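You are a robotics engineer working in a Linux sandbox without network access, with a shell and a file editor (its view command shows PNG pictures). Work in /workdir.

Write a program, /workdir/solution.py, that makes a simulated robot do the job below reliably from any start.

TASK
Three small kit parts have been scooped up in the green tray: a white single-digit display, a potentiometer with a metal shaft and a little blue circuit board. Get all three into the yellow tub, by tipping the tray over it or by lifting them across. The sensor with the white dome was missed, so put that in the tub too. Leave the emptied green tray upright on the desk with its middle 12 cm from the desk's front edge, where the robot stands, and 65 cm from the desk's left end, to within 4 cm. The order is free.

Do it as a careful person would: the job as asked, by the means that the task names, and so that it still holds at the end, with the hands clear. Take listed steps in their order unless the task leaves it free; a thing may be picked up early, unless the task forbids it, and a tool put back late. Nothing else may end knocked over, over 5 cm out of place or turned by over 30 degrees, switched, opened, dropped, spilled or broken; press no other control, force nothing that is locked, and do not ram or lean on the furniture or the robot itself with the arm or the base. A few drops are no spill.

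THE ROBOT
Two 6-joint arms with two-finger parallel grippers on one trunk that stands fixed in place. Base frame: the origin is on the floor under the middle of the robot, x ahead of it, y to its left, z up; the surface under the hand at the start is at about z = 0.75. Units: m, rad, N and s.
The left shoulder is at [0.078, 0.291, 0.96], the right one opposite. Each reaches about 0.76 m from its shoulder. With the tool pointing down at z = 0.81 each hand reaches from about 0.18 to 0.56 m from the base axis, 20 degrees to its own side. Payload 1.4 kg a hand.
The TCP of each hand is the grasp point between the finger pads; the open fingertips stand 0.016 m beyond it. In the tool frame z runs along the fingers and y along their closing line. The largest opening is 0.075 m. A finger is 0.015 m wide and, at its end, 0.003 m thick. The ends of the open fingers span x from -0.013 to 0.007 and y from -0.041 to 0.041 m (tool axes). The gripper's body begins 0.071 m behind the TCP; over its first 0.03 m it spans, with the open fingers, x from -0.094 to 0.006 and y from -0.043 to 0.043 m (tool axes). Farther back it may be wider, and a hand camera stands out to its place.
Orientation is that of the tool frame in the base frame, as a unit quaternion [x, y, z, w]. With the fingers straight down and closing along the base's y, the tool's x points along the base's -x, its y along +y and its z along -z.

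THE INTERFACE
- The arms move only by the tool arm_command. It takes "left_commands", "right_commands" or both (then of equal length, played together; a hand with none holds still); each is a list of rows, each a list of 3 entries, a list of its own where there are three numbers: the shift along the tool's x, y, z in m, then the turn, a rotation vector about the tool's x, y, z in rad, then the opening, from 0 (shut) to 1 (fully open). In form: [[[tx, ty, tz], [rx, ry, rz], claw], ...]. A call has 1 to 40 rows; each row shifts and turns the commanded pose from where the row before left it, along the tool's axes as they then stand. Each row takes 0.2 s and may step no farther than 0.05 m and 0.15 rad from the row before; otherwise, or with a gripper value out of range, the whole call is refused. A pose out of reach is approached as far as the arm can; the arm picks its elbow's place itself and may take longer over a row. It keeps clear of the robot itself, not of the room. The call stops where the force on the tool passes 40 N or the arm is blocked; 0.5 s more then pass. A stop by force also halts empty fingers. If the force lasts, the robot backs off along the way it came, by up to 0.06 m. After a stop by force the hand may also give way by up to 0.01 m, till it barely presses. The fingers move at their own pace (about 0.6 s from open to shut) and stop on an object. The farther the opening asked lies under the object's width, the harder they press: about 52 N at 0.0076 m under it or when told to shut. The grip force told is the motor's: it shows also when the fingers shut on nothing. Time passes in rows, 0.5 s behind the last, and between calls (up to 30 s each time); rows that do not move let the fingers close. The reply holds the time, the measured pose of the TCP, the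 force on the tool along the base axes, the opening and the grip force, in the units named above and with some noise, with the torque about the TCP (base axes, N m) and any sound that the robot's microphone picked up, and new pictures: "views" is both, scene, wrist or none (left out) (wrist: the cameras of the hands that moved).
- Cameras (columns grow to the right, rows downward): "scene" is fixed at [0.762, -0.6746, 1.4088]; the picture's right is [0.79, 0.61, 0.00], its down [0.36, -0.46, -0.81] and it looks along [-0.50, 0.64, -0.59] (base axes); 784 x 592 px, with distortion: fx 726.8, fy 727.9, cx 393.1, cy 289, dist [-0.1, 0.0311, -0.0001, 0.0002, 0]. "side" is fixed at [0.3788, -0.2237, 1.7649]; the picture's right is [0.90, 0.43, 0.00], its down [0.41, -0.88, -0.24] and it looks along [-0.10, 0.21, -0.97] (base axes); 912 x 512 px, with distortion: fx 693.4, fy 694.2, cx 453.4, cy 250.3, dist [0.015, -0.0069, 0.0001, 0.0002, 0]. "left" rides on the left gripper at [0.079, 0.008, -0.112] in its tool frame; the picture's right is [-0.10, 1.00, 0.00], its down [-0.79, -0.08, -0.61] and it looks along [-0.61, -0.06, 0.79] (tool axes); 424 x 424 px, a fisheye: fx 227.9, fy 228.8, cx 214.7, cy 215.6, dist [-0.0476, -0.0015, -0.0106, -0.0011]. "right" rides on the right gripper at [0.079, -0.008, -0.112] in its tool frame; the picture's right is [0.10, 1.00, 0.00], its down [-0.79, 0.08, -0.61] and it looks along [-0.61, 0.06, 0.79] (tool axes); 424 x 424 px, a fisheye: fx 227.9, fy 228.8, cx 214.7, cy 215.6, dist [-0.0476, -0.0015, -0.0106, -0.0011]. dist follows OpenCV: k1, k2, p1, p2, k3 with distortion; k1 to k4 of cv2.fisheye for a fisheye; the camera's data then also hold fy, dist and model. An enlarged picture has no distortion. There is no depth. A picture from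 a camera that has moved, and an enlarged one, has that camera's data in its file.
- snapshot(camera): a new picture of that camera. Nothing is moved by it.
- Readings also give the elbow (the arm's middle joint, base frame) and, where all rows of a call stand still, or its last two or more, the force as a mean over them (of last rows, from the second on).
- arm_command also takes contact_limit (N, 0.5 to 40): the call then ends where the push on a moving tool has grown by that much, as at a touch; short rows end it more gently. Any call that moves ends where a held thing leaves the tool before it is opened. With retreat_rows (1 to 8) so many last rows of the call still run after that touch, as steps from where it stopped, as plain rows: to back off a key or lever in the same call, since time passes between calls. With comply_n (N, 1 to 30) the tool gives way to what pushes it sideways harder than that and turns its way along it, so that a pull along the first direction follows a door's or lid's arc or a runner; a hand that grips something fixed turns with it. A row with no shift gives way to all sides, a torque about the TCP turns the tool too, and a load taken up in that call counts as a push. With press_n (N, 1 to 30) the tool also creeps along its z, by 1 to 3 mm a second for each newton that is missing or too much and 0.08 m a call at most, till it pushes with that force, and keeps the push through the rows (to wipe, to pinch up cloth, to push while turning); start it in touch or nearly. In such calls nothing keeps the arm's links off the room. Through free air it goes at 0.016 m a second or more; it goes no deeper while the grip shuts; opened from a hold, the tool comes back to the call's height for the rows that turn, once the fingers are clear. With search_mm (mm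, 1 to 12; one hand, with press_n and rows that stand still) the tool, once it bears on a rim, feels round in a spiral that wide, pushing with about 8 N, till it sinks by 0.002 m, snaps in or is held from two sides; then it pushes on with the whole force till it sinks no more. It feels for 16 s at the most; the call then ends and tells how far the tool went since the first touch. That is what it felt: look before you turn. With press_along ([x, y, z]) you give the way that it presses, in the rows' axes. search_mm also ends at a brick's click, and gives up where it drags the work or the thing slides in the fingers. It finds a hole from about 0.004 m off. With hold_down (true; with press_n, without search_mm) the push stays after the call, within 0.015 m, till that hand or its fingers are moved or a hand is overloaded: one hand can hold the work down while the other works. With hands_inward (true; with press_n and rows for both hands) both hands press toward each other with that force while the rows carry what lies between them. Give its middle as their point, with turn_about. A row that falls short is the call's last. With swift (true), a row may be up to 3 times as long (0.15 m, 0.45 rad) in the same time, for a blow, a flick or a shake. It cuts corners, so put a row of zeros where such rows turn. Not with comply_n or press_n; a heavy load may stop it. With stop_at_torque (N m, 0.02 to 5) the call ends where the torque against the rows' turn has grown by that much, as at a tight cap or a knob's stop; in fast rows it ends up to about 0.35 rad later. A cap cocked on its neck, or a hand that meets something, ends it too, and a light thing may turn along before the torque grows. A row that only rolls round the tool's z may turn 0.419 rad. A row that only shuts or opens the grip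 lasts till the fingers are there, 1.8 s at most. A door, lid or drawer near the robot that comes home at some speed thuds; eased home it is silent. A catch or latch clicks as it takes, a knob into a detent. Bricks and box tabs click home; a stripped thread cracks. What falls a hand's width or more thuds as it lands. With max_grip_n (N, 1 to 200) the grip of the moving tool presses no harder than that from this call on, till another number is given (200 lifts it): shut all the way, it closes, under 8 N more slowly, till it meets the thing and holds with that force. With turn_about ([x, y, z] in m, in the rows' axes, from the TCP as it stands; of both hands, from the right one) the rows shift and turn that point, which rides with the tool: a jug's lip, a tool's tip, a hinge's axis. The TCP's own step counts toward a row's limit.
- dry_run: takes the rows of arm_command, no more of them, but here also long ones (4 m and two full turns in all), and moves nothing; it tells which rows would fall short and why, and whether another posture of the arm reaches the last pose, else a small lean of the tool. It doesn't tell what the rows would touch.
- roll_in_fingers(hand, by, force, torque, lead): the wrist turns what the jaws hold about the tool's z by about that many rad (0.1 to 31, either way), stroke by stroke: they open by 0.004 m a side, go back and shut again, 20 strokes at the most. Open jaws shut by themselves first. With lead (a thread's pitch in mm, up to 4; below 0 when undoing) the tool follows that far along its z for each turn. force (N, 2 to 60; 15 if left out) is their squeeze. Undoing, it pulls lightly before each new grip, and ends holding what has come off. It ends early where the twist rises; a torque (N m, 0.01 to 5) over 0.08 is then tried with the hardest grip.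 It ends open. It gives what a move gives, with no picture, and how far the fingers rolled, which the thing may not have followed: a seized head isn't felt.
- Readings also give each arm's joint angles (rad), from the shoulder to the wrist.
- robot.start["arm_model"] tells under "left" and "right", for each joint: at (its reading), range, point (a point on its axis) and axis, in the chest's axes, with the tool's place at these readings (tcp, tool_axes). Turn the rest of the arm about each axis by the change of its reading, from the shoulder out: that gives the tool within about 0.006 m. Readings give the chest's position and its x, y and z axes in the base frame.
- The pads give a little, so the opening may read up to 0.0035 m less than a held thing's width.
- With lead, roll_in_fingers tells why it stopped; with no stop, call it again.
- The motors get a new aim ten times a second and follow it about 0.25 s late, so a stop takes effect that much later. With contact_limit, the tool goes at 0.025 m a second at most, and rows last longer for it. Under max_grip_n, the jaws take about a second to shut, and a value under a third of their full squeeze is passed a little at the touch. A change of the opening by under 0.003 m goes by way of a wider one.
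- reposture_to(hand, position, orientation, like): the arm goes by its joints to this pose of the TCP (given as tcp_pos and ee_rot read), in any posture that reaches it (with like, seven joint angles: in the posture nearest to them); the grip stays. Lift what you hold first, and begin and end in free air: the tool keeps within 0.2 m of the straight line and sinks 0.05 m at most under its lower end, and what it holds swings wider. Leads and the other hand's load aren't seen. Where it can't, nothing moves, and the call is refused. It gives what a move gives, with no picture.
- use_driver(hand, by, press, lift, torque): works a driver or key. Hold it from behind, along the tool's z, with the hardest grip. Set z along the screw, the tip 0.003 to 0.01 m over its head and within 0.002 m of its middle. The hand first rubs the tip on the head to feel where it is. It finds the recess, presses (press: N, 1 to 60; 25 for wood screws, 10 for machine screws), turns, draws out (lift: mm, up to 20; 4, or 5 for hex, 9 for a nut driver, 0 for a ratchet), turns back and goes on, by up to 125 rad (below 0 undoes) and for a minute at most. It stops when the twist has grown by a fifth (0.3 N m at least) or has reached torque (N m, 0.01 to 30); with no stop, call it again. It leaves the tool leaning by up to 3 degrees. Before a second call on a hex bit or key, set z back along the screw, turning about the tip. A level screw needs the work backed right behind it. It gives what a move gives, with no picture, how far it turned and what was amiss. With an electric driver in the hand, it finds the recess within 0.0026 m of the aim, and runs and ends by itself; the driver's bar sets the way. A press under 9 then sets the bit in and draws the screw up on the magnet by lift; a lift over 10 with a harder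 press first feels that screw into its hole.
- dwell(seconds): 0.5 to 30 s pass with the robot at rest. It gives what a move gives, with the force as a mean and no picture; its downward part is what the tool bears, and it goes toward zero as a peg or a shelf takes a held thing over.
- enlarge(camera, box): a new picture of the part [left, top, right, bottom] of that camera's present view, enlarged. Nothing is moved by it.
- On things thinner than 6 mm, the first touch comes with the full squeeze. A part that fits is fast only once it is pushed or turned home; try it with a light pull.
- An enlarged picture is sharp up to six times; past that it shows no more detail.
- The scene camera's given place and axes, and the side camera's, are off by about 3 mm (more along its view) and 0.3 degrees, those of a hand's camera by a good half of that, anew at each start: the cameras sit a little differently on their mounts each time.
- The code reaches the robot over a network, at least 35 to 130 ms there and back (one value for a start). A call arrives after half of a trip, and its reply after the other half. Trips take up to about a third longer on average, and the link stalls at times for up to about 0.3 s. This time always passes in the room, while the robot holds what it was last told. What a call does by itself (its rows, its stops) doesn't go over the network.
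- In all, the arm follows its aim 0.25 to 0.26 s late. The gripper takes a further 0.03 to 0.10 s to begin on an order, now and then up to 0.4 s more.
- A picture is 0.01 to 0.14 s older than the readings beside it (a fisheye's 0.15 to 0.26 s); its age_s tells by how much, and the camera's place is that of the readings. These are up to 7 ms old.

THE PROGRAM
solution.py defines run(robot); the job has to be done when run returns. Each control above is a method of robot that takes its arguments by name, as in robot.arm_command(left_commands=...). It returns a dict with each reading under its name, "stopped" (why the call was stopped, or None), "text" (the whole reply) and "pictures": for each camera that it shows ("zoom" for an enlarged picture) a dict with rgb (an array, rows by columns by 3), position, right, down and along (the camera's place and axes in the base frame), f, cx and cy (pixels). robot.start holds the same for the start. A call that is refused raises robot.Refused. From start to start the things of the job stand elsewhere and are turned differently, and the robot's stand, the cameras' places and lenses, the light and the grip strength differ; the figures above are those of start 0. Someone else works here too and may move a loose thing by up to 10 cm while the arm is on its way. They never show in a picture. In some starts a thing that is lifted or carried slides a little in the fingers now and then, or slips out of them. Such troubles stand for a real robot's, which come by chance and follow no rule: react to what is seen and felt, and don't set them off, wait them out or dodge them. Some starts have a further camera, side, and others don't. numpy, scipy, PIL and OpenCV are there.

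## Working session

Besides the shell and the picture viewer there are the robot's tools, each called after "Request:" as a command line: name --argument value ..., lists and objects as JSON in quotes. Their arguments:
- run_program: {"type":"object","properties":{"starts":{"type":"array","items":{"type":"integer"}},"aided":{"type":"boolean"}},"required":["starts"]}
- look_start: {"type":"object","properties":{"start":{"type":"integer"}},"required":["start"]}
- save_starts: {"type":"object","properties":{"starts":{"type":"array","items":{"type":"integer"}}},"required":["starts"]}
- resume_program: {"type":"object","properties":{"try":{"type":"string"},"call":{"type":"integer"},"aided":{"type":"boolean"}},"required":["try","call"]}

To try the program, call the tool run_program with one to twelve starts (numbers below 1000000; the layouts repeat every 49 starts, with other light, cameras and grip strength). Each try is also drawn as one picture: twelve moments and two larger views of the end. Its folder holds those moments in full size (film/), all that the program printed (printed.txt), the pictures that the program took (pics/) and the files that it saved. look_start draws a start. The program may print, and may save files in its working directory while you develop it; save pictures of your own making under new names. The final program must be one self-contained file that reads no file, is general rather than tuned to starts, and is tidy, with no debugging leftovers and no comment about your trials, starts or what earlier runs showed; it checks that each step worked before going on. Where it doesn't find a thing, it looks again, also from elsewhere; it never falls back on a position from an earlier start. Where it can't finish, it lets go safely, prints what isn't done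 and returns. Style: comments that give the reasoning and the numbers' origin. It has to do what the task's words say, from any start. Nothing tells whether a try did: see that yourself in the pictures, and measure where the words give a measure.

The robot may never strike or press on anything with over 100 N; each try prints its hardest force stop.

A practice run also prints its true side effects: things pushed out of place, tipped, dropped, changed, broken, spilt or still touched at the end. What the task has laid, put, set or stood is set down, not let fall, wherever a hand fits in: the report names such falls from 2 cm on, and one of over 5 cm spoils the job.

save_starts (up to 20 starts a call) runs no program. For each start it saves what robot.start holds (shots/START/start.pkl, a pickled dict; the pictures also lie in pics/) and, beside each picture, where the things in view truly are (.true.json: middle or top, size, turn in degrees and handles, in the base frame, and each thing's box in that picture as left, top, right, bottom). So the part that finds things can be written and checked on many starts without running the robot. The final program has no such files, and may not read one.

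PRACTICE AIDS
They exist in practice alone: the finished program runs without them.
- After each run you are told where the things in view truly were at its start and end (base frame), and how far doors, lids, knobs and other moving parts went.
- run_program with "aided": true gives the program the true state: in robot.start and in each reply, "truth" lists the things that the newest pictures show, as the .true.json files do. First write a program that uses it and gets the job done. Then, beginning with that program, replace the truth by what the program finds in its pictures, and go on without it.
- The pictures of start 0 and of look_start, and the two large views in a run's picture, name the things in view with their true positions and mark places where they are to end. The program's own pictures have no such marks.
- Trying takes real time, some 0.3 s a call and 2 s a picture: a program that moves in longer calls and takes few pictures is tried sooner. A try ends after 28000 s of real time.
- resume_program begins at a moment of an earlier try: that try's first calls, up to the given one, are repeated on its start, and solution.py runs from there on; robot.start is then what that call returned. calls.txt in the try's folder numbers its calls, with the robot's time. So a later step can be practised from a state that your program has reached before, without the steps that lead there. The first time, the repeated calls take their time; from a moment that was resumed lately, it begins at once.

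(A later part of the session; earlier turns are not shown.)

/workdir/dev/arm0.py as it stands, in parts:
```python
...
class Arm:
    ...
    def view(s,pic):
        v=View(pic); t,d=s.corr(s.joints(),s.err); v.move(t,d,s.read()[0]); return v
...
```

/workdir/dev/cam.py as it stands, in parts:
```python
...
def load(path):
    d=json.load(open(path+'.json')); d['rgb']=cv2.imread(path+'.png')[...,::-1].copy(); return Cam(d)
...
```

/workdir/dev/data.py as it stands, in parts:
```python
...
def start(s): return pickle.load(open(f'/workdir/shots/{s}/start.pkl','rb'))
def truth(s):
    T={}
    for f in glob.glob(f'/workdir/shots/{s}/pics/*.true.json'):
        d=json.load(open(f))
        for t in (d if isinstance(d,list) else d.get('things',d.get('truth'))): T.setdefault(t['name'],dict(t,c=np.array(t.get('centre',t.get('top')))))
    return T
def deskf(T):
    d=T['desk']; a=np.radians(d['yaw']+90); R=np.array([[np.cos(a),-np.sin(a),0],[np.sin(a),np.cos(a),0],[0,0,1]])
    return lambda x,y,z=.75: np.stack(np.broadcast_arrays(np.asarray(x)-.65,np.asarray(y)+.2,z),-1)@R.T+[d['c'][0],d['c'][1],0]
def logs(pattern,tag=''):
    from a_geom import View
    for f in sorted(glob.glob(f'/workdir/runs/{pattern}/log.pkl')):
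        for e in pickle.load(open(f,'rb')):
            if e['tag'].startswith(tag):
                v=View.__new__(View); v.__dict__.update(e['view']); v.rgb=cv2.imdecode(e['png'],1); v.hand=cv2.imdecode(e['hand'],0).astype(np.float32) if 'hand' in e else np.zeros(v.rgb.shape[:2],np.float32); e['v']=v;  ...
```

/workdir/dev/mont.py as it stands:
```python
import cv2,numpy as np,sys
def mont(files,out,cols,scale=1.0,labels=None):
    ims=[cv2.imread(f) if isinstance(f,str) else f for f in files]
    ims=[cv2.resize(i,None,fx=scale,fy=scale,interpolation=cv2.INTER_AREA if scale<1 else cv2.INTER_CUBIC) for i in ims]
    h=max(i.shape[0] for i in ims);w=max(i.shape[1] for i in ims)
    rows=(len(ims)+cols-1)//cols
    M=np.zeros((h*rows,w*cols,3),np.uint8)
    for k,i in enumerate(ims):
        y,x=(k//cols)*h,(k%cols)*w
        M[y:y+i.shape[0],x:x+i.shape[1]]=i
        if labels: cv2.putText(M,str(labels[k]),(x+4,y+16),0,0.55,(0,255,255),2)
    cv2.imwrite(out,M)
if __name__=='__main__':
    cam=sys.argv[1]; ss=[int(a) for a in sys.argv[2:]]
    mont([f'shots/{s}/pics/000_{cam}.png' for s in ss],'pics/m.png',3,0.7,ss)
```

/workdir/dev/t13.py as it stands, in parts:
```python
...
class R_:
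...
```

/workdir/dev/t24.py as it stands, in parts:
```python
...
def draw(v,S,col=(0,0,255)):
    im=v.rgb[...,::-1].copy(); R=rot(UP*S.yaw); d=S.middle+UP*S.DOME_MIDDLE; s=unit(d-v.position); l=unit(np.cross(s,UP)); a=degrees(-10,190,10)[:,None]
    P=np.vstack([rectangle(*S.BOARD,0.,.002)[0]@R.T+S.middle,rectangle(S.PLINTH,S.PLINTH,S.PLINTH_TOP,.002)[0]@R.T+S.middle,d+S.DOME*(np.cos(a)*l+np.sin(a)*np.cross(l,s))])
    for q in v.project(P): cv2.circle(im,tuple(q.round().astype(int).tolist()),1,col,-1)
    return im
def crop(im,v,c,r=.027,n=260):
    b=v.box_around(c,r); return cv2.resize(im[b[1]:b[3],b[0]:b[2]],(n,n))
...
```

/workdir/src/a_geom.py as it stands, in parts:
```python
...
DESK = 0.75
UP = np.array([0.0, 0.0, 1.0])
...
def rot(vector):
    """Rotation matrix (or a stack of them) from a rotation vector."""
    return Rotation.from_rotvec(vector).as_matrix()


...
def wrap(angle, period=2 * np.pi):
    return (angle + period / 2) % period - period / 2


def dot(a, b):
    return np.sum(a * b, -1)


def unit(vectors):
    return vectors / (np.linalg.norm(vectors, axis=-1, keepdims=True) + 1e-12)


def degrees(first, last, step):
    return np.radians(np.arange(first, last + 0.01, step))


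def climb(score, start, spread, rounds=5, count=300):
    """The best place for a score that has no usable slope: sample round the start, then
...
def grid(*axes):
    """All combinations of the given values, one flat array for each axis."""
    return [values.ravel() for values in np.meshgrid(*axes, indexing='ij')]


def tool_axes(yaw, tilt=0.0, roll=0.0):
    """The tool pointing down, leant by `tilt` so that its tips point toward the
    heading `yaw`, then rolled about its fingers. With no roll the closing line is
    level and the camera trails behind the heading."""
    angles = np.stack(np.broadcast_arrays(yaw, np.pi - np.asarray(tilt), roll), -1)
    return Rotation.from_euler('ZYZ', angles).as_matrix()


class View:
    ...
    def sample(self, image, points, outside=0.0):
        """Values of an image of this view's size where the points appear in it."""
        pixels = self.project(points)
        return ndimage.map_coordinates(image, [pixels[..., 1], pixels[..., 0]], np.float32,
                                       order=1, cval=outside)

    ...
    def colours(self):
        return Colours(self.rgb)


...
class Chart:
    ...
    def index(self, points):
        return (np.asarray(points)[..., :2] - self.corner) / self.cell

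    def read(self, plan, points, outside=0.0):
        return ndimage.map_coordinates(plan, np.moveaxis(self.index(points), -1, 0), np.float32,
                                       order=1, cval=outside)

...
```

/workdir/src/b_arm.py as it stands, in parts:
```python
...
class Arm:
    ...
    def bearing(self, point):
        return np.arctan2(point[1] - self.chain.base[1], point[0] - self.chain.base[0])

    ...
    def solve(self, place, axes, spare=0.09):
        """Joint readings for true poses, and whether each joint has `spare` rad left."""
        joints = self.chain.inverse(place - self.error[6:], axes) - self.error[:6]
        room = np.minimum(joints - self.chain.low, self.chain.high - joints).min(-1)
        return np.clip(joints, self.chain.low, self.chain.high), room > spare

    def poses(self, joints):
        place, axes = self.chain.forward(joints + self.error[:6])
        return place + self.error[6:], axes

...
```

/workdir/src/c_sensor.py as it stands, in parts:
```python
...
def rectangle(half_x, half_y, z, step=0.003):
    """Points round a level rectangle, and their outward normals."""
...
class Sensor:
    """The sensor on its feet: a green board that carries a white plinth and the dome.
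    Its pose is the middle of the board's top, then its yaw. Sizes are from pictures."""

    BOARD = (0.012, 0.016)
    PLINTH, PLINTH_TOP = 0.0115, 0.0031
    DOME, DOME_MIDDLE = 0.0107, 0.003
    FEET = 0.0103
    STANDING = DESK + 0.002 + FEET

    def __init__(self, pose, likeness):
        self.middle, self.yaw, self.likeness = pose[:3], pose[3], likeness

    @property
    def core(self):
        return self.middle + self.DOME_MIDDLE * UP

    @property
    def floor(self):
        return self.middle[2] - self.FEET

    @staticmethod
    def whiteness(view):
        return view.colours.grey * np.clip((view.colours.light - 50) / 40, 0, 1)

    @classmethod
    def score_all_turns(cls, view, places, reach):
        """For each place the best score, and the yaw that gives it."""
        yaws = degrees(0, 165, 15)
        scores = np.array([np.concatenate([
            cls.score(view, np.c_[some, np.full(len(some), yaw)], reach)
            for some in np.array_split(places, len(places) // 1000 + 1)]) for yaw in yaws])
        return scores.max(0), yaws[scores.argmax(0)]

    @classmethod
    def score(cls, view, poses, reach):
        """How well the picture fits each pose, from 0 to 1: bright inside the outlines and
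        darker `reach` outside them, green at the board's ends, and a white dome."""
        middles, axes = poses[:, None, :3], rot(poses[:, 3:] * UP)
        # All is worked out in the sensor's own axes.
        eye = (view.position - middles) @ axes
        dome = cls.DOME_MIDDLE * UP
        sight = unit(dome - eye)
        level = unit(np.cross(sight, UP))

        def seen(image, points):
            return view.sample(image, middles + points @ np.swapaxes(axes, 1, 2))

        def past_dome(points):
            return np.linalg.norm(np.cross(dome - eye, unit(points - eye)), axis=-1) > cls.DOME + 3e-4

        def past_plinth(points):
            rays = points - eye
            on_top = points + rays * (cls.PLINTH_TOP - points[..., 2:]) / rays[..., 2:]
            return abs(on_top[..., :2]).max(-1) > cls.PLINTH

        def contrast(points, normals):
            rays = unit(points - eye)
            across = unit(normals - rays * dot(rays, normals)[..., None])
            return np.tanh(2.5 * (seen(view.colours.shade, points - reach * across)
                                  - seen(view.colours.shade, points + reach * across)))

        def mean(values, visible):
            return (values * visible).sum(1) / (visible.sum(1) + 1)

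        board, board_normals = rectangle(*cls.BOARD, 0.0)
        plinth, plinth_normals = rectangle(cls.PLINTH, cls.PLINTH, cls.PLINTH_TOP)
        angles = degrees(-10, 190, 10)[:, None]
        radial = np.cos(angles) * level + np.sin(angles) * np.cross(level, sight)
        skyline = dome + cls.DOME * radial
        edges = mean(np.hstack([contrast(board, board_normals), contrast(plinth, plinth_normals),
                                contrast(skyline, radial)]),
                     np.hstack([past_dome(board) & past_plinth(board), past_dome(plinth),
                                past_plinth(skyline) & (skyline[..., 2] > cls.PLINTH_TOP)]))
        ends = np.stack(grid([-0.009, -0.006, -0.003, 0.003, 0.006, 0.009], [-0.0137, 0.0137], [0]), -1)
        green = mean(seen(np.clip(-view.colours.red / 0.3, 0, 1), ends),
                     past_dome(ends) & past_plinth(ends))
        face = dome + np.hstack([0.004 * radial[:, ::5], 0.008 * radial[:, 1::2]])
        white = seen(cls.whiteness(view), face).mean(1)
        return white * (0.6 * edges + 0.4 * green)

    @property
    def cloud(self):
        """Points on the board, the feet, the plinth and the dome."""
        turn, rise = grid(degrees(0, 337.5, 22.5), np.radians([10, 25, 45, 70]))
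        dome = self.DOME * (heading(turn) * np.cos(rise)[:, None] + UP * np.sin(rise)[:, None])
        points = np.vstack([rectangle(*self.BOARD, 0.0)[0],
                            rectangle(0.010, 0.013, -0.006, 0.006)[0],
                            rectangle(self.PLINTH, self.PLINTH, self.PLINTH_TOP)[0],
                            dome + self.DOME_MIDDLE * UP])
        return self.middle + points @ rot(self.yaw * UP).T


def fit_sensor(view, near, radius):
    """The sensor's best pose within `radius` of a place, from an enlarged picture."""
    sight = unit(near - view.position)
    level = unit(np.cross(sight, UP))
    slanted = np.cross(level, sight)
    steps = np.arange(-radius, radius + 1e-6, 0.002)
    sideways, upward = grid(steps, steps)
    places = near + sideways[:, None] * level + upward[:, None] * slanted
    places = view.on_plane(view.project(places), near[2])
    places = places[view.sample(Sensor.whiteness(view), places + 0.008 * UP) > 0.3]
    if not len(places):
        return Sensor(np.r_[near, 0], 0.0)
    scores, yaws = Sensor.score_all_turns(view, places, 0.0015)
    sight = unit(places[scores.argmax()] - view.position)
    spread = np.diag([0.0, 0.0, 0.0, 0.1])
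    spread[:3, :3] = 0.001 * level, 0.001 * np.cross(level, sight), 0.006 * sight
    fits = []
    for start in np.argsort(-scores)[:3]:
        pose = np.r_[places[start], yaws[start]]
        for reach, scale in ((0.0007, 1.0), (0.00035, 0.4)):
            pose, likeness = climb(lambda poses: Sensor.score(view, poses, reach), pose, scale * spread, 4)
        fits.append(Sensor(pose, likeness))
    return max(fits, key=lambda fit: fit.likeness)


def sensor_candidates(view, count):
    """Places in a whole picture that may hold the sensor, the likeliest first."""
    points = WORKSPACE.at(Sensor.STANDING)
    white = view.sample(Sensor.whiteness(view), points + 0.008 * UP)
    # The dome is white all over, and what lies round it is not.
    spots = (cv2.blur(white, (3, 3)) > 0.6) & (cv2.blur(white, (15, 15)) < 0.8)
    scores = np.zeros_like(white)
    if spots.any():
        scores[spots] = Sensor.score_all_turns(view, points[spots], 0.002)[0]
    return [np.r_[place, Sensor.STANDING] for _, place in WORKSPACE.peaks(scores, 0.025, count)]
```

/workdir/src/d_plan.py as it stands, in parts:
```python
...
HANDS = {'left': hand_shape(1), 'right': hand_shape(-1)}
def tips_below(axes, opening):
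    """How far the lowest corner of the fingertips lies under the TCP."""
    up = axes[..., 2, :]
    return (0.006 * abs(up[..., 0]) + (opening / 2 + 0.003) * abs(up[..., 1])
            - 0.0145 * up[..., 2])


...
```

Request:
resume_program --try "014_start23" --call 51 --aided true

```text
start 23: the program ran to its end; ended at 87 s after 12 calls; force stops 0; side effects: none; picture: runs/015_start23/film.png
truly, at the start (base frame, m): motion sensor middle [0.719, -0.007, 0.764], turned -34.0 degrees; spent cell tub top [0.344, 0.012, 0.752], turned -16.0 degrees; motor driver board middle [0.537, 0.2, 0.76], turned -90.0 degrees; single-digit display middle [0.475, 0.197, 0.759], turned -90.0 degrees; potentiometer middle [0.506, 0.205, 0.762], turned -90.0 degrees; parts tray middle [0.493, 0.21, 0.763], turned 0.0 degrees; desk middle [0.75, -0.1, 0.375], turned -90.0 degrees; potentiometer shaft middle [0.518, 0.2, 0.762], turned to 0.0 degrees (shut 0.0, open 300.0); spent cell tub middle [0.344, 0.012, 0.775], turned -16.0 degrees; fan rig switch middle [0.599, -0.57, 0.779], slid to 0.0 (shut 0.0, open 0.008); remote right key middle [0.615, -0.27, 0.759], slid to -0.0 (shut 0.0, open 0.0); remote six key middle [0.609, -0.242, 0.759], slid to -0.0 (shut 0.0, open 0.0); jumper wire middle [0.634, 0.071, 0.755], turned 0.0 degrees; remote nine key middle [0.606, -0.232, 0.759], slid to -0.0 (shut 0.0, open 0.0); jumper wire middle [0.638, 0.074, 0.755], turned 0.0 degrees; remote ok key middle [0.626, -0.268, 0.759], slid to -0.0 (shut 0.0, open 0.0)
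truly, at the end (base frame, m): motion sensor middle [0.403, -0.577, 0.761], turned 119.0 degrees; spent cell tub top [0.344, 0.012, 0.752], turned -16.0 degrees; motor driver board middle [0.537, 0.2, 0.76], turned -90.0 degrees; single-digit display middle [0.475, 0.197, 0.759], turned -90.0 degrees; potentiometer middle [0.506, 0.205, 0.762], turned -90.0 degrees; parts tray middle [0.493, 0.21, 0.763], turned 0.0 degrees; desk middle [0.75, -0.1, 0.375], turned -90.0 degrees; fan rig switch middle [0.599, -0.57, 0.779], slid to 0.0 (shut 0.0, open 0.008); remote right key middle [0.615, -0.27, 0.759], slid to -0.0 (shut 0.0, open 0.0); remote three key middle [0.611, -0.252, 0.759], slid to -0.0 (shut 0.0, open 0.0); remote six key middle [0.609, -0.242, 0.759], slid to -0.0 (shut 0.0, open 0.0); remote nine key middle [0.606, -0.232, 0.759], slid to -0.0 (shut 0.0, open 0.0); remote up key middle [0.629, -0.278, 0.759], slid to -0.0 (shut 0.0, open 0.0); remote ok key middle [0.626, -0.268, 0.759], slid to -0.0 (shut 0.0, open 0.0); remote hash key middle [0.604, -0.223, 0.759], slid to -0.0 (shut 0.0, open 0.0); remote down key middle [0.624, -0.259, 0.759], slid to -0.0 (shut 0.0, open 0.0)
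truly, parts that move: potentiometer shaft turns from 0 (shut) to 300 (open) degrees: 0 at the start, 0 to 0 on the way, 0 at the end; fan rig switch slides from 0 (shut) to 8 (open) mm: 0 at the start, 0 to 0 on the way, 0 at the end; remote right key slides from 0 (shut) to 0 (open) mm: -0 at the start, -0 to -0 on the way, -0 at the end; remote six key slides from 0 (shut) to 0 (open) mm: -0 at the start, -0 to -0 on the way, -0 at the end; remote nine key slides from 0 (shut) to 0 (open) mm: -0 at the start, -0 to -0 on the way, -0 at the end; remote ok key slides from 0 (shut) to 0 (open) mm: -0 at the start, -0 to -0 on the way, -0 at the end; remote hash key slides from 0 (shut) to 0 (open) mm: -0 at the start, -0 to -0 on the way, -0 at the end; remote down key slides from 0 (shut) to 0 (open) mm: -0 at the start, -0 to -0 on the way, -0 at the end
0 73.2 0.0225 16.6 [ 9.3  0.  19.8] 3
0 77.0 0.0225 16.7 [ 5.8 -0.  21.6] 7
1 80.7 0.0225 16.5 [ 5.5 -0.3 19.7] 14
2 84.3 0.0225 16.3 [ 5.6 -1.1 19.8] 21
the right arm was stopped: stopped in row 9 (right hand): the held thing left the tool; the commanded pose is now the measured one
```

```bash
cd /workdir/dev; cat > t32.py <<'E'
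from t13 import *
import warnings; warnings.simplefilter('ignore')
for s in (8,1,7):
    st=start(s);T=truth(s);f=deskf(T); a=Arm(R_(st),'right'); y0=np.radians(T['desk']['yaw']+90)
    core=f(.619,-.107,.7653); H=HANDS['right'][0]; C=H[H[:,0]>.06]
    print('layout',s)
    for camz in (.762,.768,.774):
      row=[]
      for roll in (0,-10,-20,-30,-40):
        yaw,tilt,dep=grid(degrees(-10,40,2.5),degrees(35,68,.5),np.arange(-.012,.02,.001))
        ax=tool_axes(a.bearing(core)+yaw,tilt,np.radians(roll)); cl=ax[...,1]; fw=unit(np.cross(cl,UP)); fw*=np.sign(dot(fw,ax[...,2]))[:,None]
        mis=np.degrees(wrap(np.arctan2(fw[:,1],fw[:,0])-y0-np.radians(56)))
        tip=core+fw*dep[:,None]; pl=tip-ax[...,2]*.0145; up=np.cross(fw,cl); up*=np.sign(up[:,2:])
        pl+=up*((.754+tips_below(ax,.034)-pl[:,2])/up[:,2])[:,None]
        cam=(C@np.swapaxes(ax,1,2))[...,2].min(1)+pl[:,2]; lift=np.maximum(camz-cam,0); pl+=up*(lift/up[:,2])[:,None]
        ok=a.solve(pl,ax,.03)[1]&(lift<.003)&(abs(mis)<12)
        if not ok.any(): row.append('%3d: none'%roll+' '*18); continue
        z=dot(core-pl,ax[...,2]); k=np.flatnonzero(ok)[z[ok].argmin()]
        row.append('%3d: z%4.1f x%4.1f y%2.0f t%2.0f m%3.0f'%(roll,z[k]*1000,dot(core-pl,ax[...,0])[k]*1000,np.degrees(yaw[k]),np.degrees(tilt[k]),mis[k]))
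        if roll==-20 and camz==.768: cp=pl[k]+ax[k]@[.087,-.008,-.122]
      print(camz,' | '.join(row))
    print('cam at',cp-f(0,0))
E
python t32.py; python - <<'E'
from data import *
from a_geom import *
e=[e for e in logs('014_start8','wide right')]
p=[e for e in logs('014_start8','parked side')][0]; f=deskf(p['T'])
x,y=np.meshgrid(np.arange(.70,.40,-.0004),np.arange(0,-.32,-.0004),indexing='ij'); P=f(x,y,.757)
out=[]
for v in (p['v'],[e for e in logs('014_start8','parked scene')][0]['v']):
    im=np.dstack([v.sample(v.rgb[...,c].astype(np.float32),P) for c in(2,1,0)]); out.append((255*(im/255)**.7).astype(np.uint8))
cv2.imwrite('/tmp/a.png',np.hstack(out))
E
```

```text
layout 8
0.762   0: none                   | -10: z22.3 x-7.9 y15 t54 m-11 | -20: z13.3 x 3.4 y10 t56 m-11 | -30: z 3.2 x13.6 y10 t59 m -5 | -40: z 1.7 x14.9 y12 t62 m  2
0.768   0: none                   | -10: none                   | -20: z19.8 x-4.6 y10 t53 m-10 | -30: z 9.8 x 8.6 y10 t56 m -4 | -40: z 2.2 x15.1 y 5 t60 m -4
0.774   0: none                   | -10: none                   | -20: none                   | -30: z16.6 x 2.5 y 7 t54 m -6 | -40: z 3.2 x16.1 y18 t58 m 10
cam at [ 0.5052 -0.2305  0.0341]
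layout 1
0.762   0: z20.2 x-10.6 y25 t52 m-11 | -10: z 9.5 x 1.7 y20 t54 m-10 | -20: z-1.2 x10.7 y12 t55 m-11 | -30: z 0.1 x12.6 y22 t58 m  4 | -40: z 1.7 x14.9 y 5 t62 m -9
0.768   0: none                   | -10: z13.8 x-0.9 y18 t52 m-12 | -20: z 4.2 x 9.6 y15 t54 m -9 | -30: z 0.5 x12.9 y28 t56 m 10 | -40: z 2.2 x15.1 y 5 t60 m -8
0.774   0: none                   | -10: z19.9 x-7.5 y18 t49 m-12 | -20: z10.9 x 3.5 y12 t51 m-10 | -30: z 1.2 x13.7 y12 t54 m -4 | -40: z 2.6 x15.3 y 5 t57 m -6
cam at [ 0.5217 -0.2173  0.0341]
layout 7
0.762   0: z12.3 x-4.5 y30 t52 m-10 | -10: z-2.4 x 9.1 y22 t53 m-11 | -20: z-1.4 x10.5 y25 t54 m -3 | -30: z 0.1 x12.6 y12 t58 m-10 | -40: z 1.7 x14.9 y28 t62 m  9
0.768   0: z18.5 x-9.2 y30 t50 m-10 | -10: z 2.9 x 7.9 y22 t52 m-11 | -20: z-1.1 x10.9 y28 t53 m  0 | -30: z 0.5 x12.9 y10 t56 m-12 | -40: z 2.2 x15.1 y12 t60 m -4
0.774   0: none                   | -10: z10.1 x 1.1 y22 t49 m-11 | -20: z-0.5 x11.7 y15 t50 m-12 | -30: z 0.8 x13.2 y10 t53 m-11 | -40: z 2.6 x15.3 y12 t57 m -3
cam at [ 0.5428 -0.2266  0.0343]
```

View /tmp/a.png

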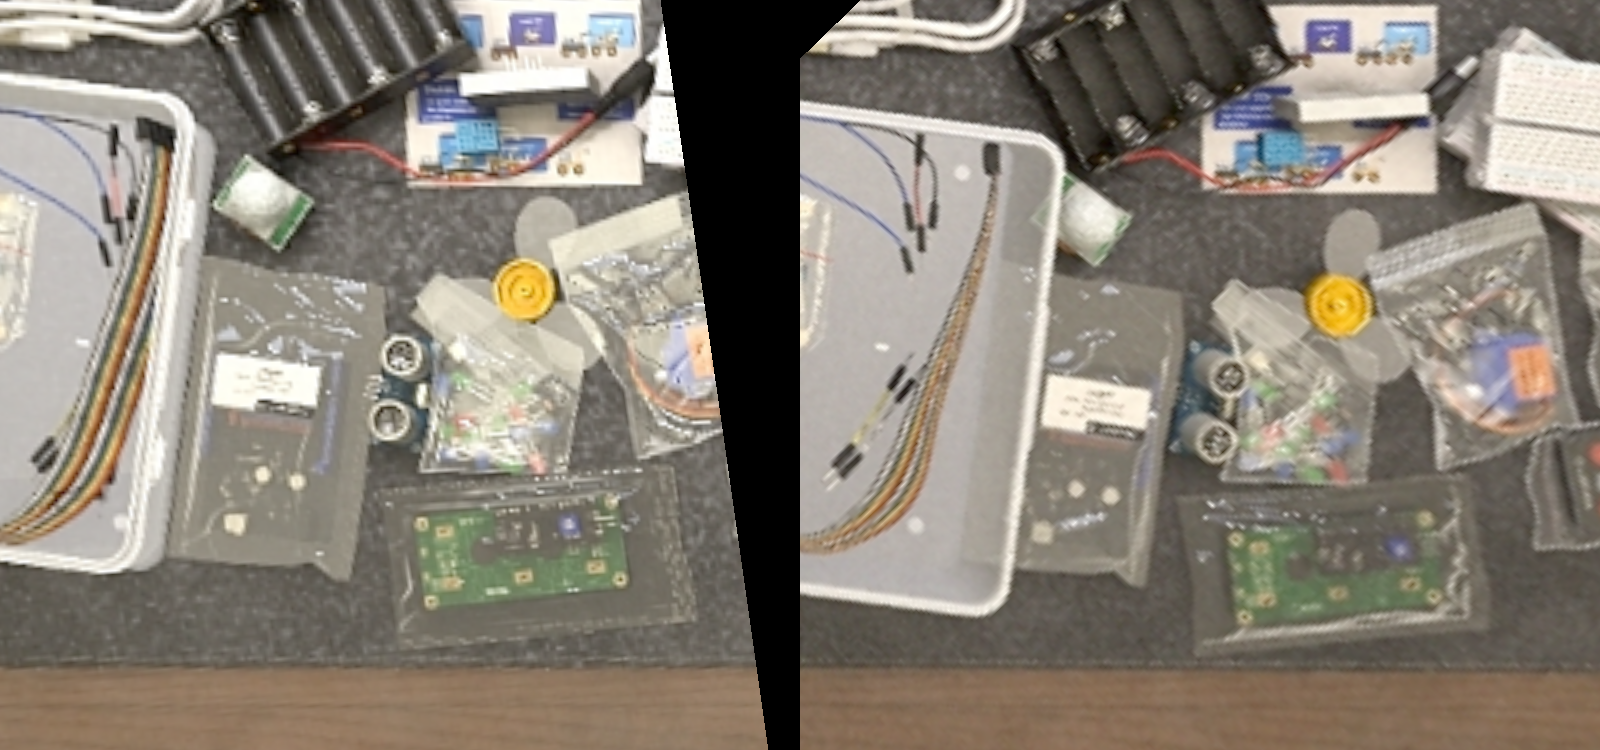

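```bash
cd /workdir/dev; cat t24.py | head -30; python - <<'E'
from t24 import *
ims=[];lab=[]
for p,ns in (('014_start8',(26,29,32,50)),('014_start11',(29,55)),('014_start1',(29,50)),('014_start7',(26,29)),('014_start23',(28,31))):
  for e in logs(p,'sensor'):
    if e['n'] in ns:
        v=e['v']; S=fit_sensor(v,e['near'],e['r']); v.rgb=(255*(v.rgb/255)**.7).astype(np.uint8)
        ims.append(np.ascontiguousarray(crop(draw(v,S),v,S.middle,.03,380)[::-1,::-1])); lab.append('%s %d %.2f'%(p[9:],e['n'],S.likeness))
mont(ims,'/tmp/a.png',4,1,lab)
E
```

```text
from data import *
from c_sensor import *
import time,warnings; warnings.simplefilter('ignore')
def draw(v,S,col=(0,0,255)):
    im=v.rgb[...,::-1].copy(); R=rot(UP*S.yaw); d=S.middle+UP*S.DOME_MIDDLE; s=unit(d-v.position); l=unit(np.cross(s,UP)); a=degrees(-10,190,10)[:,None]
    P=np.vstack([rectangle(*S.BOARD,0.,.002)[0]@R.T+S.middle,rectangle(S.PLINTH,S.PLINTH,S.PLINTH_TOP,.002)[0]@R.T+S.middle,d+S.DOME*(np.cos(a)*l+np.sin(a)*np.cross(l,s))])
    for q in v.project(P): cv2.circle(im,tuple(q.round().astype(int).tolist()),1,col,-1)
    return im
def crop(im,v,c,r=.027,n=260):
    b=v.box_around(c,r); return cv2.resize(im[b[1]:b[3],b[0]:b[2]],(n,n))
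if __name__=='__main__':
  ims=[];lab=[]
  for pat in sys.argv[1:]:
   for e in logs(pat):
    if not e['tag'].startswith(('look motion','hover motion','thing')): continue
    v=e['v']; t=e['T']['motion sensor']; c=np.r_[t['c'][:2],.7625]; t0=time.time(); S=fit_sensor(v,c,.02)
    print(e['run'],e['tag'][:11],e['n'],((S.middle-c)*1000).round(1),np.degrees(wrap(S.yaw-np.radians(t['yaw']),np.pi)).round(1),round(S.likeness,2),'%.1fs'%(time.time()-t0))
    ims.append(crop(draw(v,S),v,c)); lab.append('%d %.2f'%(e['n'],S.likeness))
  mont(ims,'../pics/m.png',5,1,lab)
```

View /tmp/a.png

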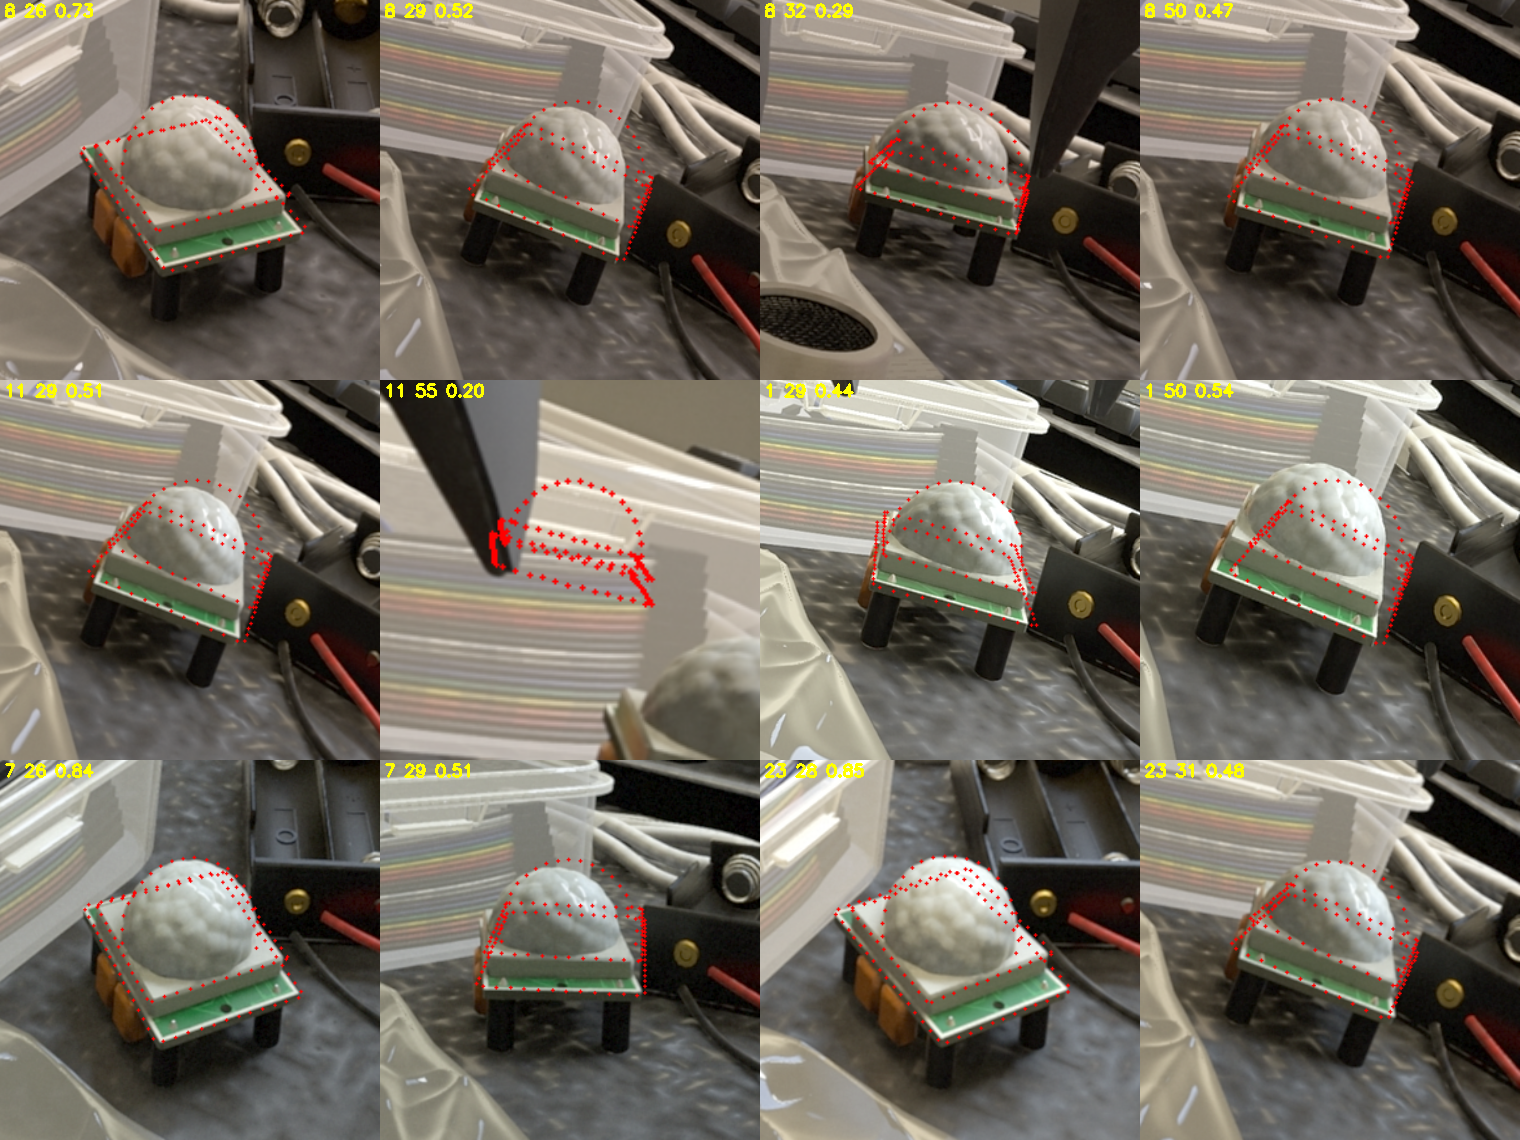

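```bash
cd /workdir; cp src/c_sensor.py dev/c_sensor_old.py; python - <<'E'
s=open('src/c_sensor.py').read()
a=s.index('    @classmethod\n    def score_all_turns'); b=s.index('    @property\n    def cloud')
s=s[:a]+'''    @classmethod
    def score_turns(cls, view, places, reach, yaws):
        """For each place the best score, and the yaw that gives it."""
        scores = np.array([np.concatenate([
            cls.score(view, np.c_[some, np.full(len(some), yaw)], reach)
            for some in np.array_split(places, len(places) // 1000 + 1)]) for yaw in yaws])
        return scores.max(0), yaws[scores.argmax(0)]

    @classmethod
    def score(cls, view, poses, reach):
        """How well the picture fits each pose, from 0 to 1: outlines that differ from what
        lies `reach` beside them, green at the board's ends, and a white dome."""
        middles, axes = poses[:, None, :3], rot(poses[:, 3:] * UP)
        # All is worked out in the sensor's own axes.
        eye = (view.position - middles) @ axes
        dome = cls.DOME_MIDDLE * UP
        sight = unit(dome - eye)
        level = unit(np.cross(sight, UP))

        def seen(image, points):
            return view.sample(image, middles + points @ np.swapaxes(axes, 1, 2))

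        def past_dome(points):
            return np.linalg.norm(np.cross(dome - eye, unit(points - eye)), axis=-1) > cls.DOME + 3e-4

        def past(points, half, z):
            rays = points - eye
            crossing = points + rays * (z - points[..., 2:]) / rays[..., 2:]
            return (abs(crossing[..., :2]) > half).any(-1)

        def past_top(points):
            return past_dome(points) & past(points, cls.PLINTH, cls.PLINTH_TOP)

        def edge(points, normals, visible):
            """How much brighter the inside is, and how long each piece of edge looks."""
            rays = unit(points - eye)
            along = np.cross(np.cross(normals, UP), rays)
            across = unit(along * np.sign(dot(along, normals))[..., None])
            return step(points, across), visible * np.linalg.norm(along, axis=-1)

        def step(points, across):
            return np.tanh(2.5 * (seen(view.colours.shade, points - reach * across)
                                  - seen(view.colours.shade, points + reach * across)))

        def mean(values, weights):
            return (values * weights).sum(1) / (weights.sum(1) + 1)

        board, board_normals = rectangle(*cls.BOARD, 0.0)
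        plinth, plinth_normals = rectangle(cls.PLINTH, cls.PLINTH, cls.PLINTH_TOP)
        angles = degrees(-10, 190, 12.5)[:, None]
        radial = np.cos(angles) * level + np.sin(angles) * np.cross(level, sight)
        skyline = dome + cls.DOME * radial
        x, y, z, side = grid([-0.009, 0.009], [-0.013, 0.013], [-0.004, -0.0065, -0.009], [-1, 1])
        feet = np.stack([x, y, z], -1) + 0.002 * side[:, None] * level
        board_edge = edge(board, board_normals, past_top(board))
        plinth_edge = edge(plinth, plinth_normals, past_dome(plinth))
        # The plinth's sides and what lies behind the dome may be brighter or darker.
        edges = mean(np.hstack([board_edge[0], abs(plinth_edge[0]), abs(step(skyline, radial)),
                                -step(feet, side[:, None] * level)]),
                     np.hstack([board_edge[1], plinth_edge[1],
                                past(skyline, cls.PLINTH, cls.PLINTH_TOP) & (skyline[..., 2] > cls.PLINTH_TOP),
                                past(feet, cls.BOARD, 0.0) & past(feet, cls.BOARD, -0.0016)]))
        ends = np.stack(grid([-0.009, -0.006, -0.003, 0.003, 0.006, 0.009], [-0.0137, 0.0137], [0]), -1)
        green = mean(seen(np.clip(-view.colours.red / 0.3, 0, 1), ends), past_top(ends))
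        face = dome + np.hstack([0.004 * radial[:, ::4], 0.008 * radial[:, 2:-2:2]])
        white = seen(cls.whiteness(view), face).mean(1)
        return white * (0.6 * edges + 0.4 * green)

'''+s[b:]
a=s.index('def fit_sensor'); b=s.index('def sensor_candidates')
s=s[:a]+'''def fit_sensor(view, near, radius, yaw=None):
    """The sensor's best pose within `radius` of a place, from an enlarged picture. A flat
    view tells little about the yaw, so that may be given."""
    sight = unit(near - view.position)
    level = unit(np.cross(sight, UP))
    directions = np.array([level, np.cross(level, sight), sight])
    steps = np.arange(-radius, radius + 1e-6, 0.002 if yaw is None else 0.001)
    places = near + np.stack(grid(steps, steps, [0.0]), -1) @ directions
    places = places[view.sample(Sensor.whiteness(view), places + 0.008 * UP) > 0.3]
    if not len(places):
        return Sensor(np.r_[near, 0], 0.0)
    scores, yaws = Sensor.score_turns(view, places, 0.0015, Sensor.TURNS if yaw is None else np.array([yaw]))
    spread = np.diag([0.0, 0.0, 0.0, 0.1 if yaw is None else 0.02])
    spread[:3, :3] = [[0.001], [0.001], [0.006]] * directions
    fits = []
    for start in np.argsort(-scores)[:3]:
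        pose = np.r_[places[start], yaws[start]]
        for reach, scale in ((0.0007, 1.0), (0.00035, 0.4)):
            pose, likeness = climb(lambda poses: Sensor.score(view, poses, reach), pose, scale * spread, 4)
        fits.append(Sensor(pose, likeness))
    return max(fits, key=lambda fit: fit.likeness)


'''+s[b:]
s=s.replace("Sensor.score_all_turns(view, points[spots], 0.002)","Sensor.score_turns(view, points[spots], 0.002, Sensor.TURNS)")
s=s.replace("    STANDING = DESK + 0.002 + FEET\n","    STANDING = DESK + 0.002 + FEET\n    TURNS = degrees(0, 165, 15)\n")
s=s.replace("(view.colours.light - 50) / 40","(view.colours.light - 40) / 30")
open('src/c_sensor.py','w').write(s)
E
cd dev; cat > t33.py <<'E'
from t24 import *
ims=[];lab=[]
for p in sys.argv[2:]:
  for e in logs(p,'sensor'):
    v=e['v']; t=e['T']['motion sensor']; el=np.degrees(np.arcsin(unit(v.position-e['near'])[2]))
    if v.position[2]>1.3: continue
    t0=time.time(); S=fit_sensor(v,e['near'],e['r']); d=lambda S:((S.middle-np.r_[t['c'][:2],.7623])*1000).round(1); dy=lambda S:np.degrees(wrap(S.yaw-np.radians(t['yaw']),np.pi)).round(1)
    S2=fit_sensor(v,e['near'],e['r'],np.radians(t['yaw'])) if el<33 else S
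    print(p[9:],e['n'],'el%.0f'%el,d(S),dy(S),round(S.likeness,2),'|',d(S2),dy(S2),round(S2.likeness,2),'%.1fs'%(time.time()-t0))
    if el<33: v.rgb=(255*(v.rgb/255)**.7).astype(np.uint8); ims.append(np.ascontiguousarray(crop(draw(v,S2),v,S2.middle,.025,300)[::-1,::-1])); lab.append('%s %d %.2f'%(p[9:],e['n'],S2.likeness))
mont(ims[:20],'/tmp/a.png',5,1,lab)
E
python t33.py x 014_start8 014_start11 014_start1 014_start7 014_start23
```

```text
8 26 el32 [-5.4 -3.7 -0.5] -3.9 0.72 | [-5.6 -3.8 -0.4] -3.9 0.72 1.5s
8 29 el21 [-3.3 -0.6 -1.7] -5.8 0.6 | [-3.2 -0.5 -1.8] 0.5 0.53 1.4s
8 32 el12 [-7.1 -6.2 -0.8] -13.9 0.39 | [-12.9  -7.9   0.6] -4.2 0.34 1.4s
8 47 el35 [-3.7  6.2 -2.5] -2.8 0.78 | [-3.7  6.2 -2.5] -2.8 0.78 0.7s
8 50 el21 [-1.   2.8 -4.5] -7.0 0.6 | [-2.2  2.8 -4.1] -2.9 0.58 1.2s
8 53 el22 [-2.7  7.7 -3.8] -4.9 0.64 | [-2.8  7.8 -3.8] -4.7 0.64 1.0s
8 56 el22 [-1.6  2.  -3.5] -6.9 0.6 | [-5.5 -0.2 -1.9] -1.3 0.53 1.1s
11 26 el33 [ 7.1 -7.4 -0.1] -3.2 0.82 | [ 7.  -7.4 -0.1] -3.2 0.82 1.0s
11 29 el22 [10.4 -2.  -1.7] -5.1 0.62 | [ 8.7 -3.5 -1. ] -1.8 0.58 1.0s
11 32 el19 [10.3  5.3 -2.9] -6.1 0.6 | [ 6.1  0.9 -0.8] -1.6 0.58 0.9s
11 35 el23 [ 8.6 -3.2 -2. ] -5.9 0.67 | [ 8.3 -3.1 -2.1] -1.0 0.56 1.1s
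11 52 el30 [ 6.3  1.3 -1.9] -2.8 0.75 | [ 6.3  1.3 -1.9] -2.8 0.75 1.1s
11 55 el14 [10.6  0.9 -2.4] -2.5 0.51 | [10.9  1.1 -2.4] -2.4 0.51 1.1s
1 26 el36 [10.5  1.3  0.8] -1.0 0.82 | [10.5  1.3  0.8] -1.0 0.82 0.6s
1 29 el17 [11.4  1.7  0.1] -4.1 0.56 | [11.3  1.8  0. ] -3.6 0.56 1.2s
1 32 el14 [10.5  6.  -0.7] -5.0 0.44 | [7.6 2.4 0.2] 1.4 0.43 1.1s
1 47 el36 [10.1  8.1 -0.9] -1.3 0.83 | [10.1  8.1 -0.9] -1.3 0.83 0.7s
1 50 el22 [ 9.6 -0.1  0.3] -3.5 0.65 | [ 9.7 -0.   0.3] -3.6 0.65 1.1s
1 53 el21 [8.7 4.  0.7] -3.9 0.59 | [8.  3.8 0.7] -0.1 0.59 1.0s
1 56 el22 [10.3  4.5  0.1] -3.4 0.68 | [10.3  4.4  0.2] -3.5 0.68 1.0s
7 26 el39 [-4.6  8.8  7.5] -7.2 0.79 | [-4.6  8.8  7.5] -7.2 0.79 0.6s
7 29 el21 [7.5 5.9 1.5] -10.7 0.62 | [7.  7.2 1.3] -4.8 0.53 1.2s
7 40 el40 [ 3.2  9.2 10.6] -7.9 0.81 | [ 3.2  9.2 10.6] -7.9 0.81 0.6s
7 43 el22 [14.8  8.6 17.6] -10.3 0.56 | [ 9.8  4.9 19.7] -2.0 0.45 1.2s
7 46 el17 [ 6.9 17.3  1.4] -29.4 0.25 | [ 8.1 31.7  7.4] 2.3 0.23 1.0s
23 28 el36 [13.9 -6.9 -7.2] 3.3 0.84 | [13.9 -6.9 -7.2] 3.3 0.84 0.7s
23 31 el22 [21.1 -4.7  0.9] -1.1 0.57 | [21.  -4.8  0.9] -1.1 0.57 1.1s
23 34 el22 [14.4  1.7 -2.6] 1.7 0.62 | [14.5  1.7 -2.6] 1.5 0.62 1.1s
23 37 el22 [14.5 -1.1 -1.6] -0.3 0.62 | [14.5 -1.  -1.6] -0.2 0.62 1.1s
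```

View /tmp/a.png

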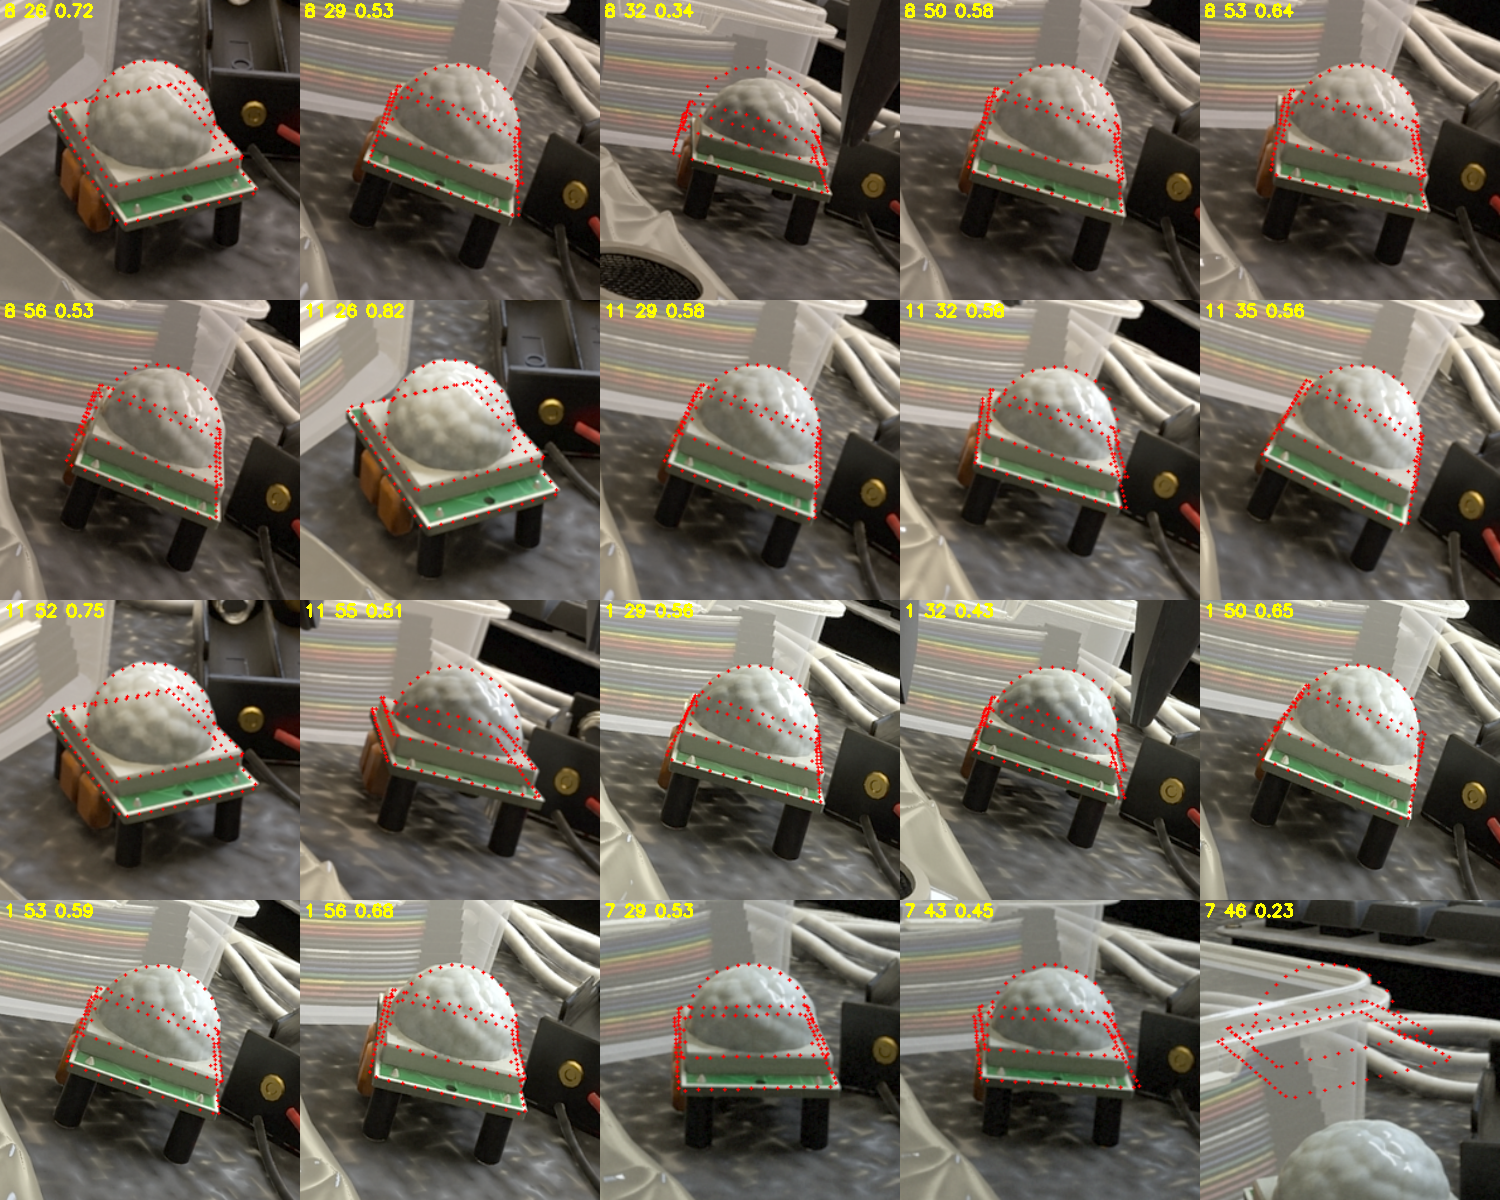

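```bash
cd /workdir/dev; grep -h inspect ../runs/014_start*/notes.txt | cut -c1-150; grep -l cal.pkl *.py; python - <<'E'
import pickle
d=pickle.load(open('cal.pkl','rb')); print(type(d),len(d)); 
x=d[0] if isinstance(d,list) else list(d.items())[0]
print(x)
E
```

```text
 26.9 #16 inspect right yellow tub [7.9 4.3] 0.0 [-0.3 -0.  -0.1 -1.9 -0.6 -0.6] [ 2. -2. -2.]
 33.0 #21 inspect right green tray [10.7  3. ] 0.0 [-0.   0.2 -0.1 -1.3 -0.5 -0.4] [ 4.  0. -1.]
 24.3 #16 inspect right yellow tub [ 7.6 -0.6] -0.3 [-0.6  0.2  0.1  0.1 -0.5 -1.2] [ 5. -2. -1.]
 29.7 #21 inspect right green tray [ 7.4 -0.3] -0.8 [-0.4  0.5  0.   0.6 -0.8 -0.7] [ 9. -3.  0.]
 28.0 #18 inspect right yellow tub [-15.1  -0.4] -0.8 [-1.1  0.8  0.4  3.5 -5.1 -3. ] [17.  2.  2.]
 34.0 #23 inspect right green tray [18.  -5.7] 4.6 [-2.5 -0.2  0.6  2.6 -4.8 -7.4] [21. 11. -1.]
 26.7 #16 inspect right yellow tub [3.  1.9] -0.2 [ 0.5 -0.5 -0.1 -0.1  5.4  3.7] [-12.  -0.   1.]
 32.5 #21 inspect right green tray [-9.8 17.1] -4.8 [ 2.5  1.8 -0.7  2.1  4.8  9.5] [  5. -11.   9.]
 28.9 #16 inspect right yellow tub [-5.  -0.1] -0.3 [ 0.6  0.1  0.1 -0.6  2.4 -1.9] [-6. -1. -3.]
 34.5 #21 inspect right green tray [-4.8 -0.6] -1.1 [ 0.9  0.2  0.1 -0.   2.3 -1.6] [-1. -1. -2.]
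t3.py
t4.py
<class 'list'> 32
('runs/005_start7', 'left', [0.428, 0.689, 0.0, 0.909, 1.536, 1.578, 0.433], array([0.4136, 0.1202, 0.9754]), array([[-0.99995   , -0.00601583,  0.00798777],
       [-0.00598383,  0.999974  ,  0.00402388],
       [-0.00801177,  0.00397588, -0.99996   ]]), array([ 0.03632236, -0.09309203, -0.08344012, -0.00349076, -0.00633135,
        0.00268549]), (np.float64(0.128197214050921), np.float64(1.0)), [-6.6, 2.2, -2.5], {'at': [0.50894, 0.22061, 0.0, 1.53903, 1.39365, 1.57778, 0.50964], 'range': [[-2.58309, 3.01942], [-1.53589, 2.05949], [0.0, 0.0], [0.03491, 3.05433], [-1.53589, 1.53589], [0.03491, 3.10669], [-2.05949, 2.05949]], 'point': [[0.06, 0.3, -0.0409], [0.0775, 0.2902, 0.0], [0.0775, 0.2902, 0.0], [0.1279, 0.2621, 0.2576], [0.3479, 0.1393, 0.2706], [0.3816, 0.1205, 0.1961], [0.3469, 0.1402, 0.1613]], 'axis': [[0.0, 0.0, -1.0], [0.4873, 0.8733, 0.0], [0.0, 0.0, 0.0], [0.4873, 0.8733, 0.0], [0.4873, 0.8733, 0.0], [0.8732, -0.4872, -0.0116], [0.0068, -0.0118, 0.9999]], 'slides': [False, False, False, False, False, False, False], 'tcp': [0.302, 0.1417, 0.0306], 'tool_axes': [[-1.0, -0.0007, 0.0067], [-0.0006, 0.9999, 0.0118], [-0.0068, 0.0118, -0.9999]]})
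```

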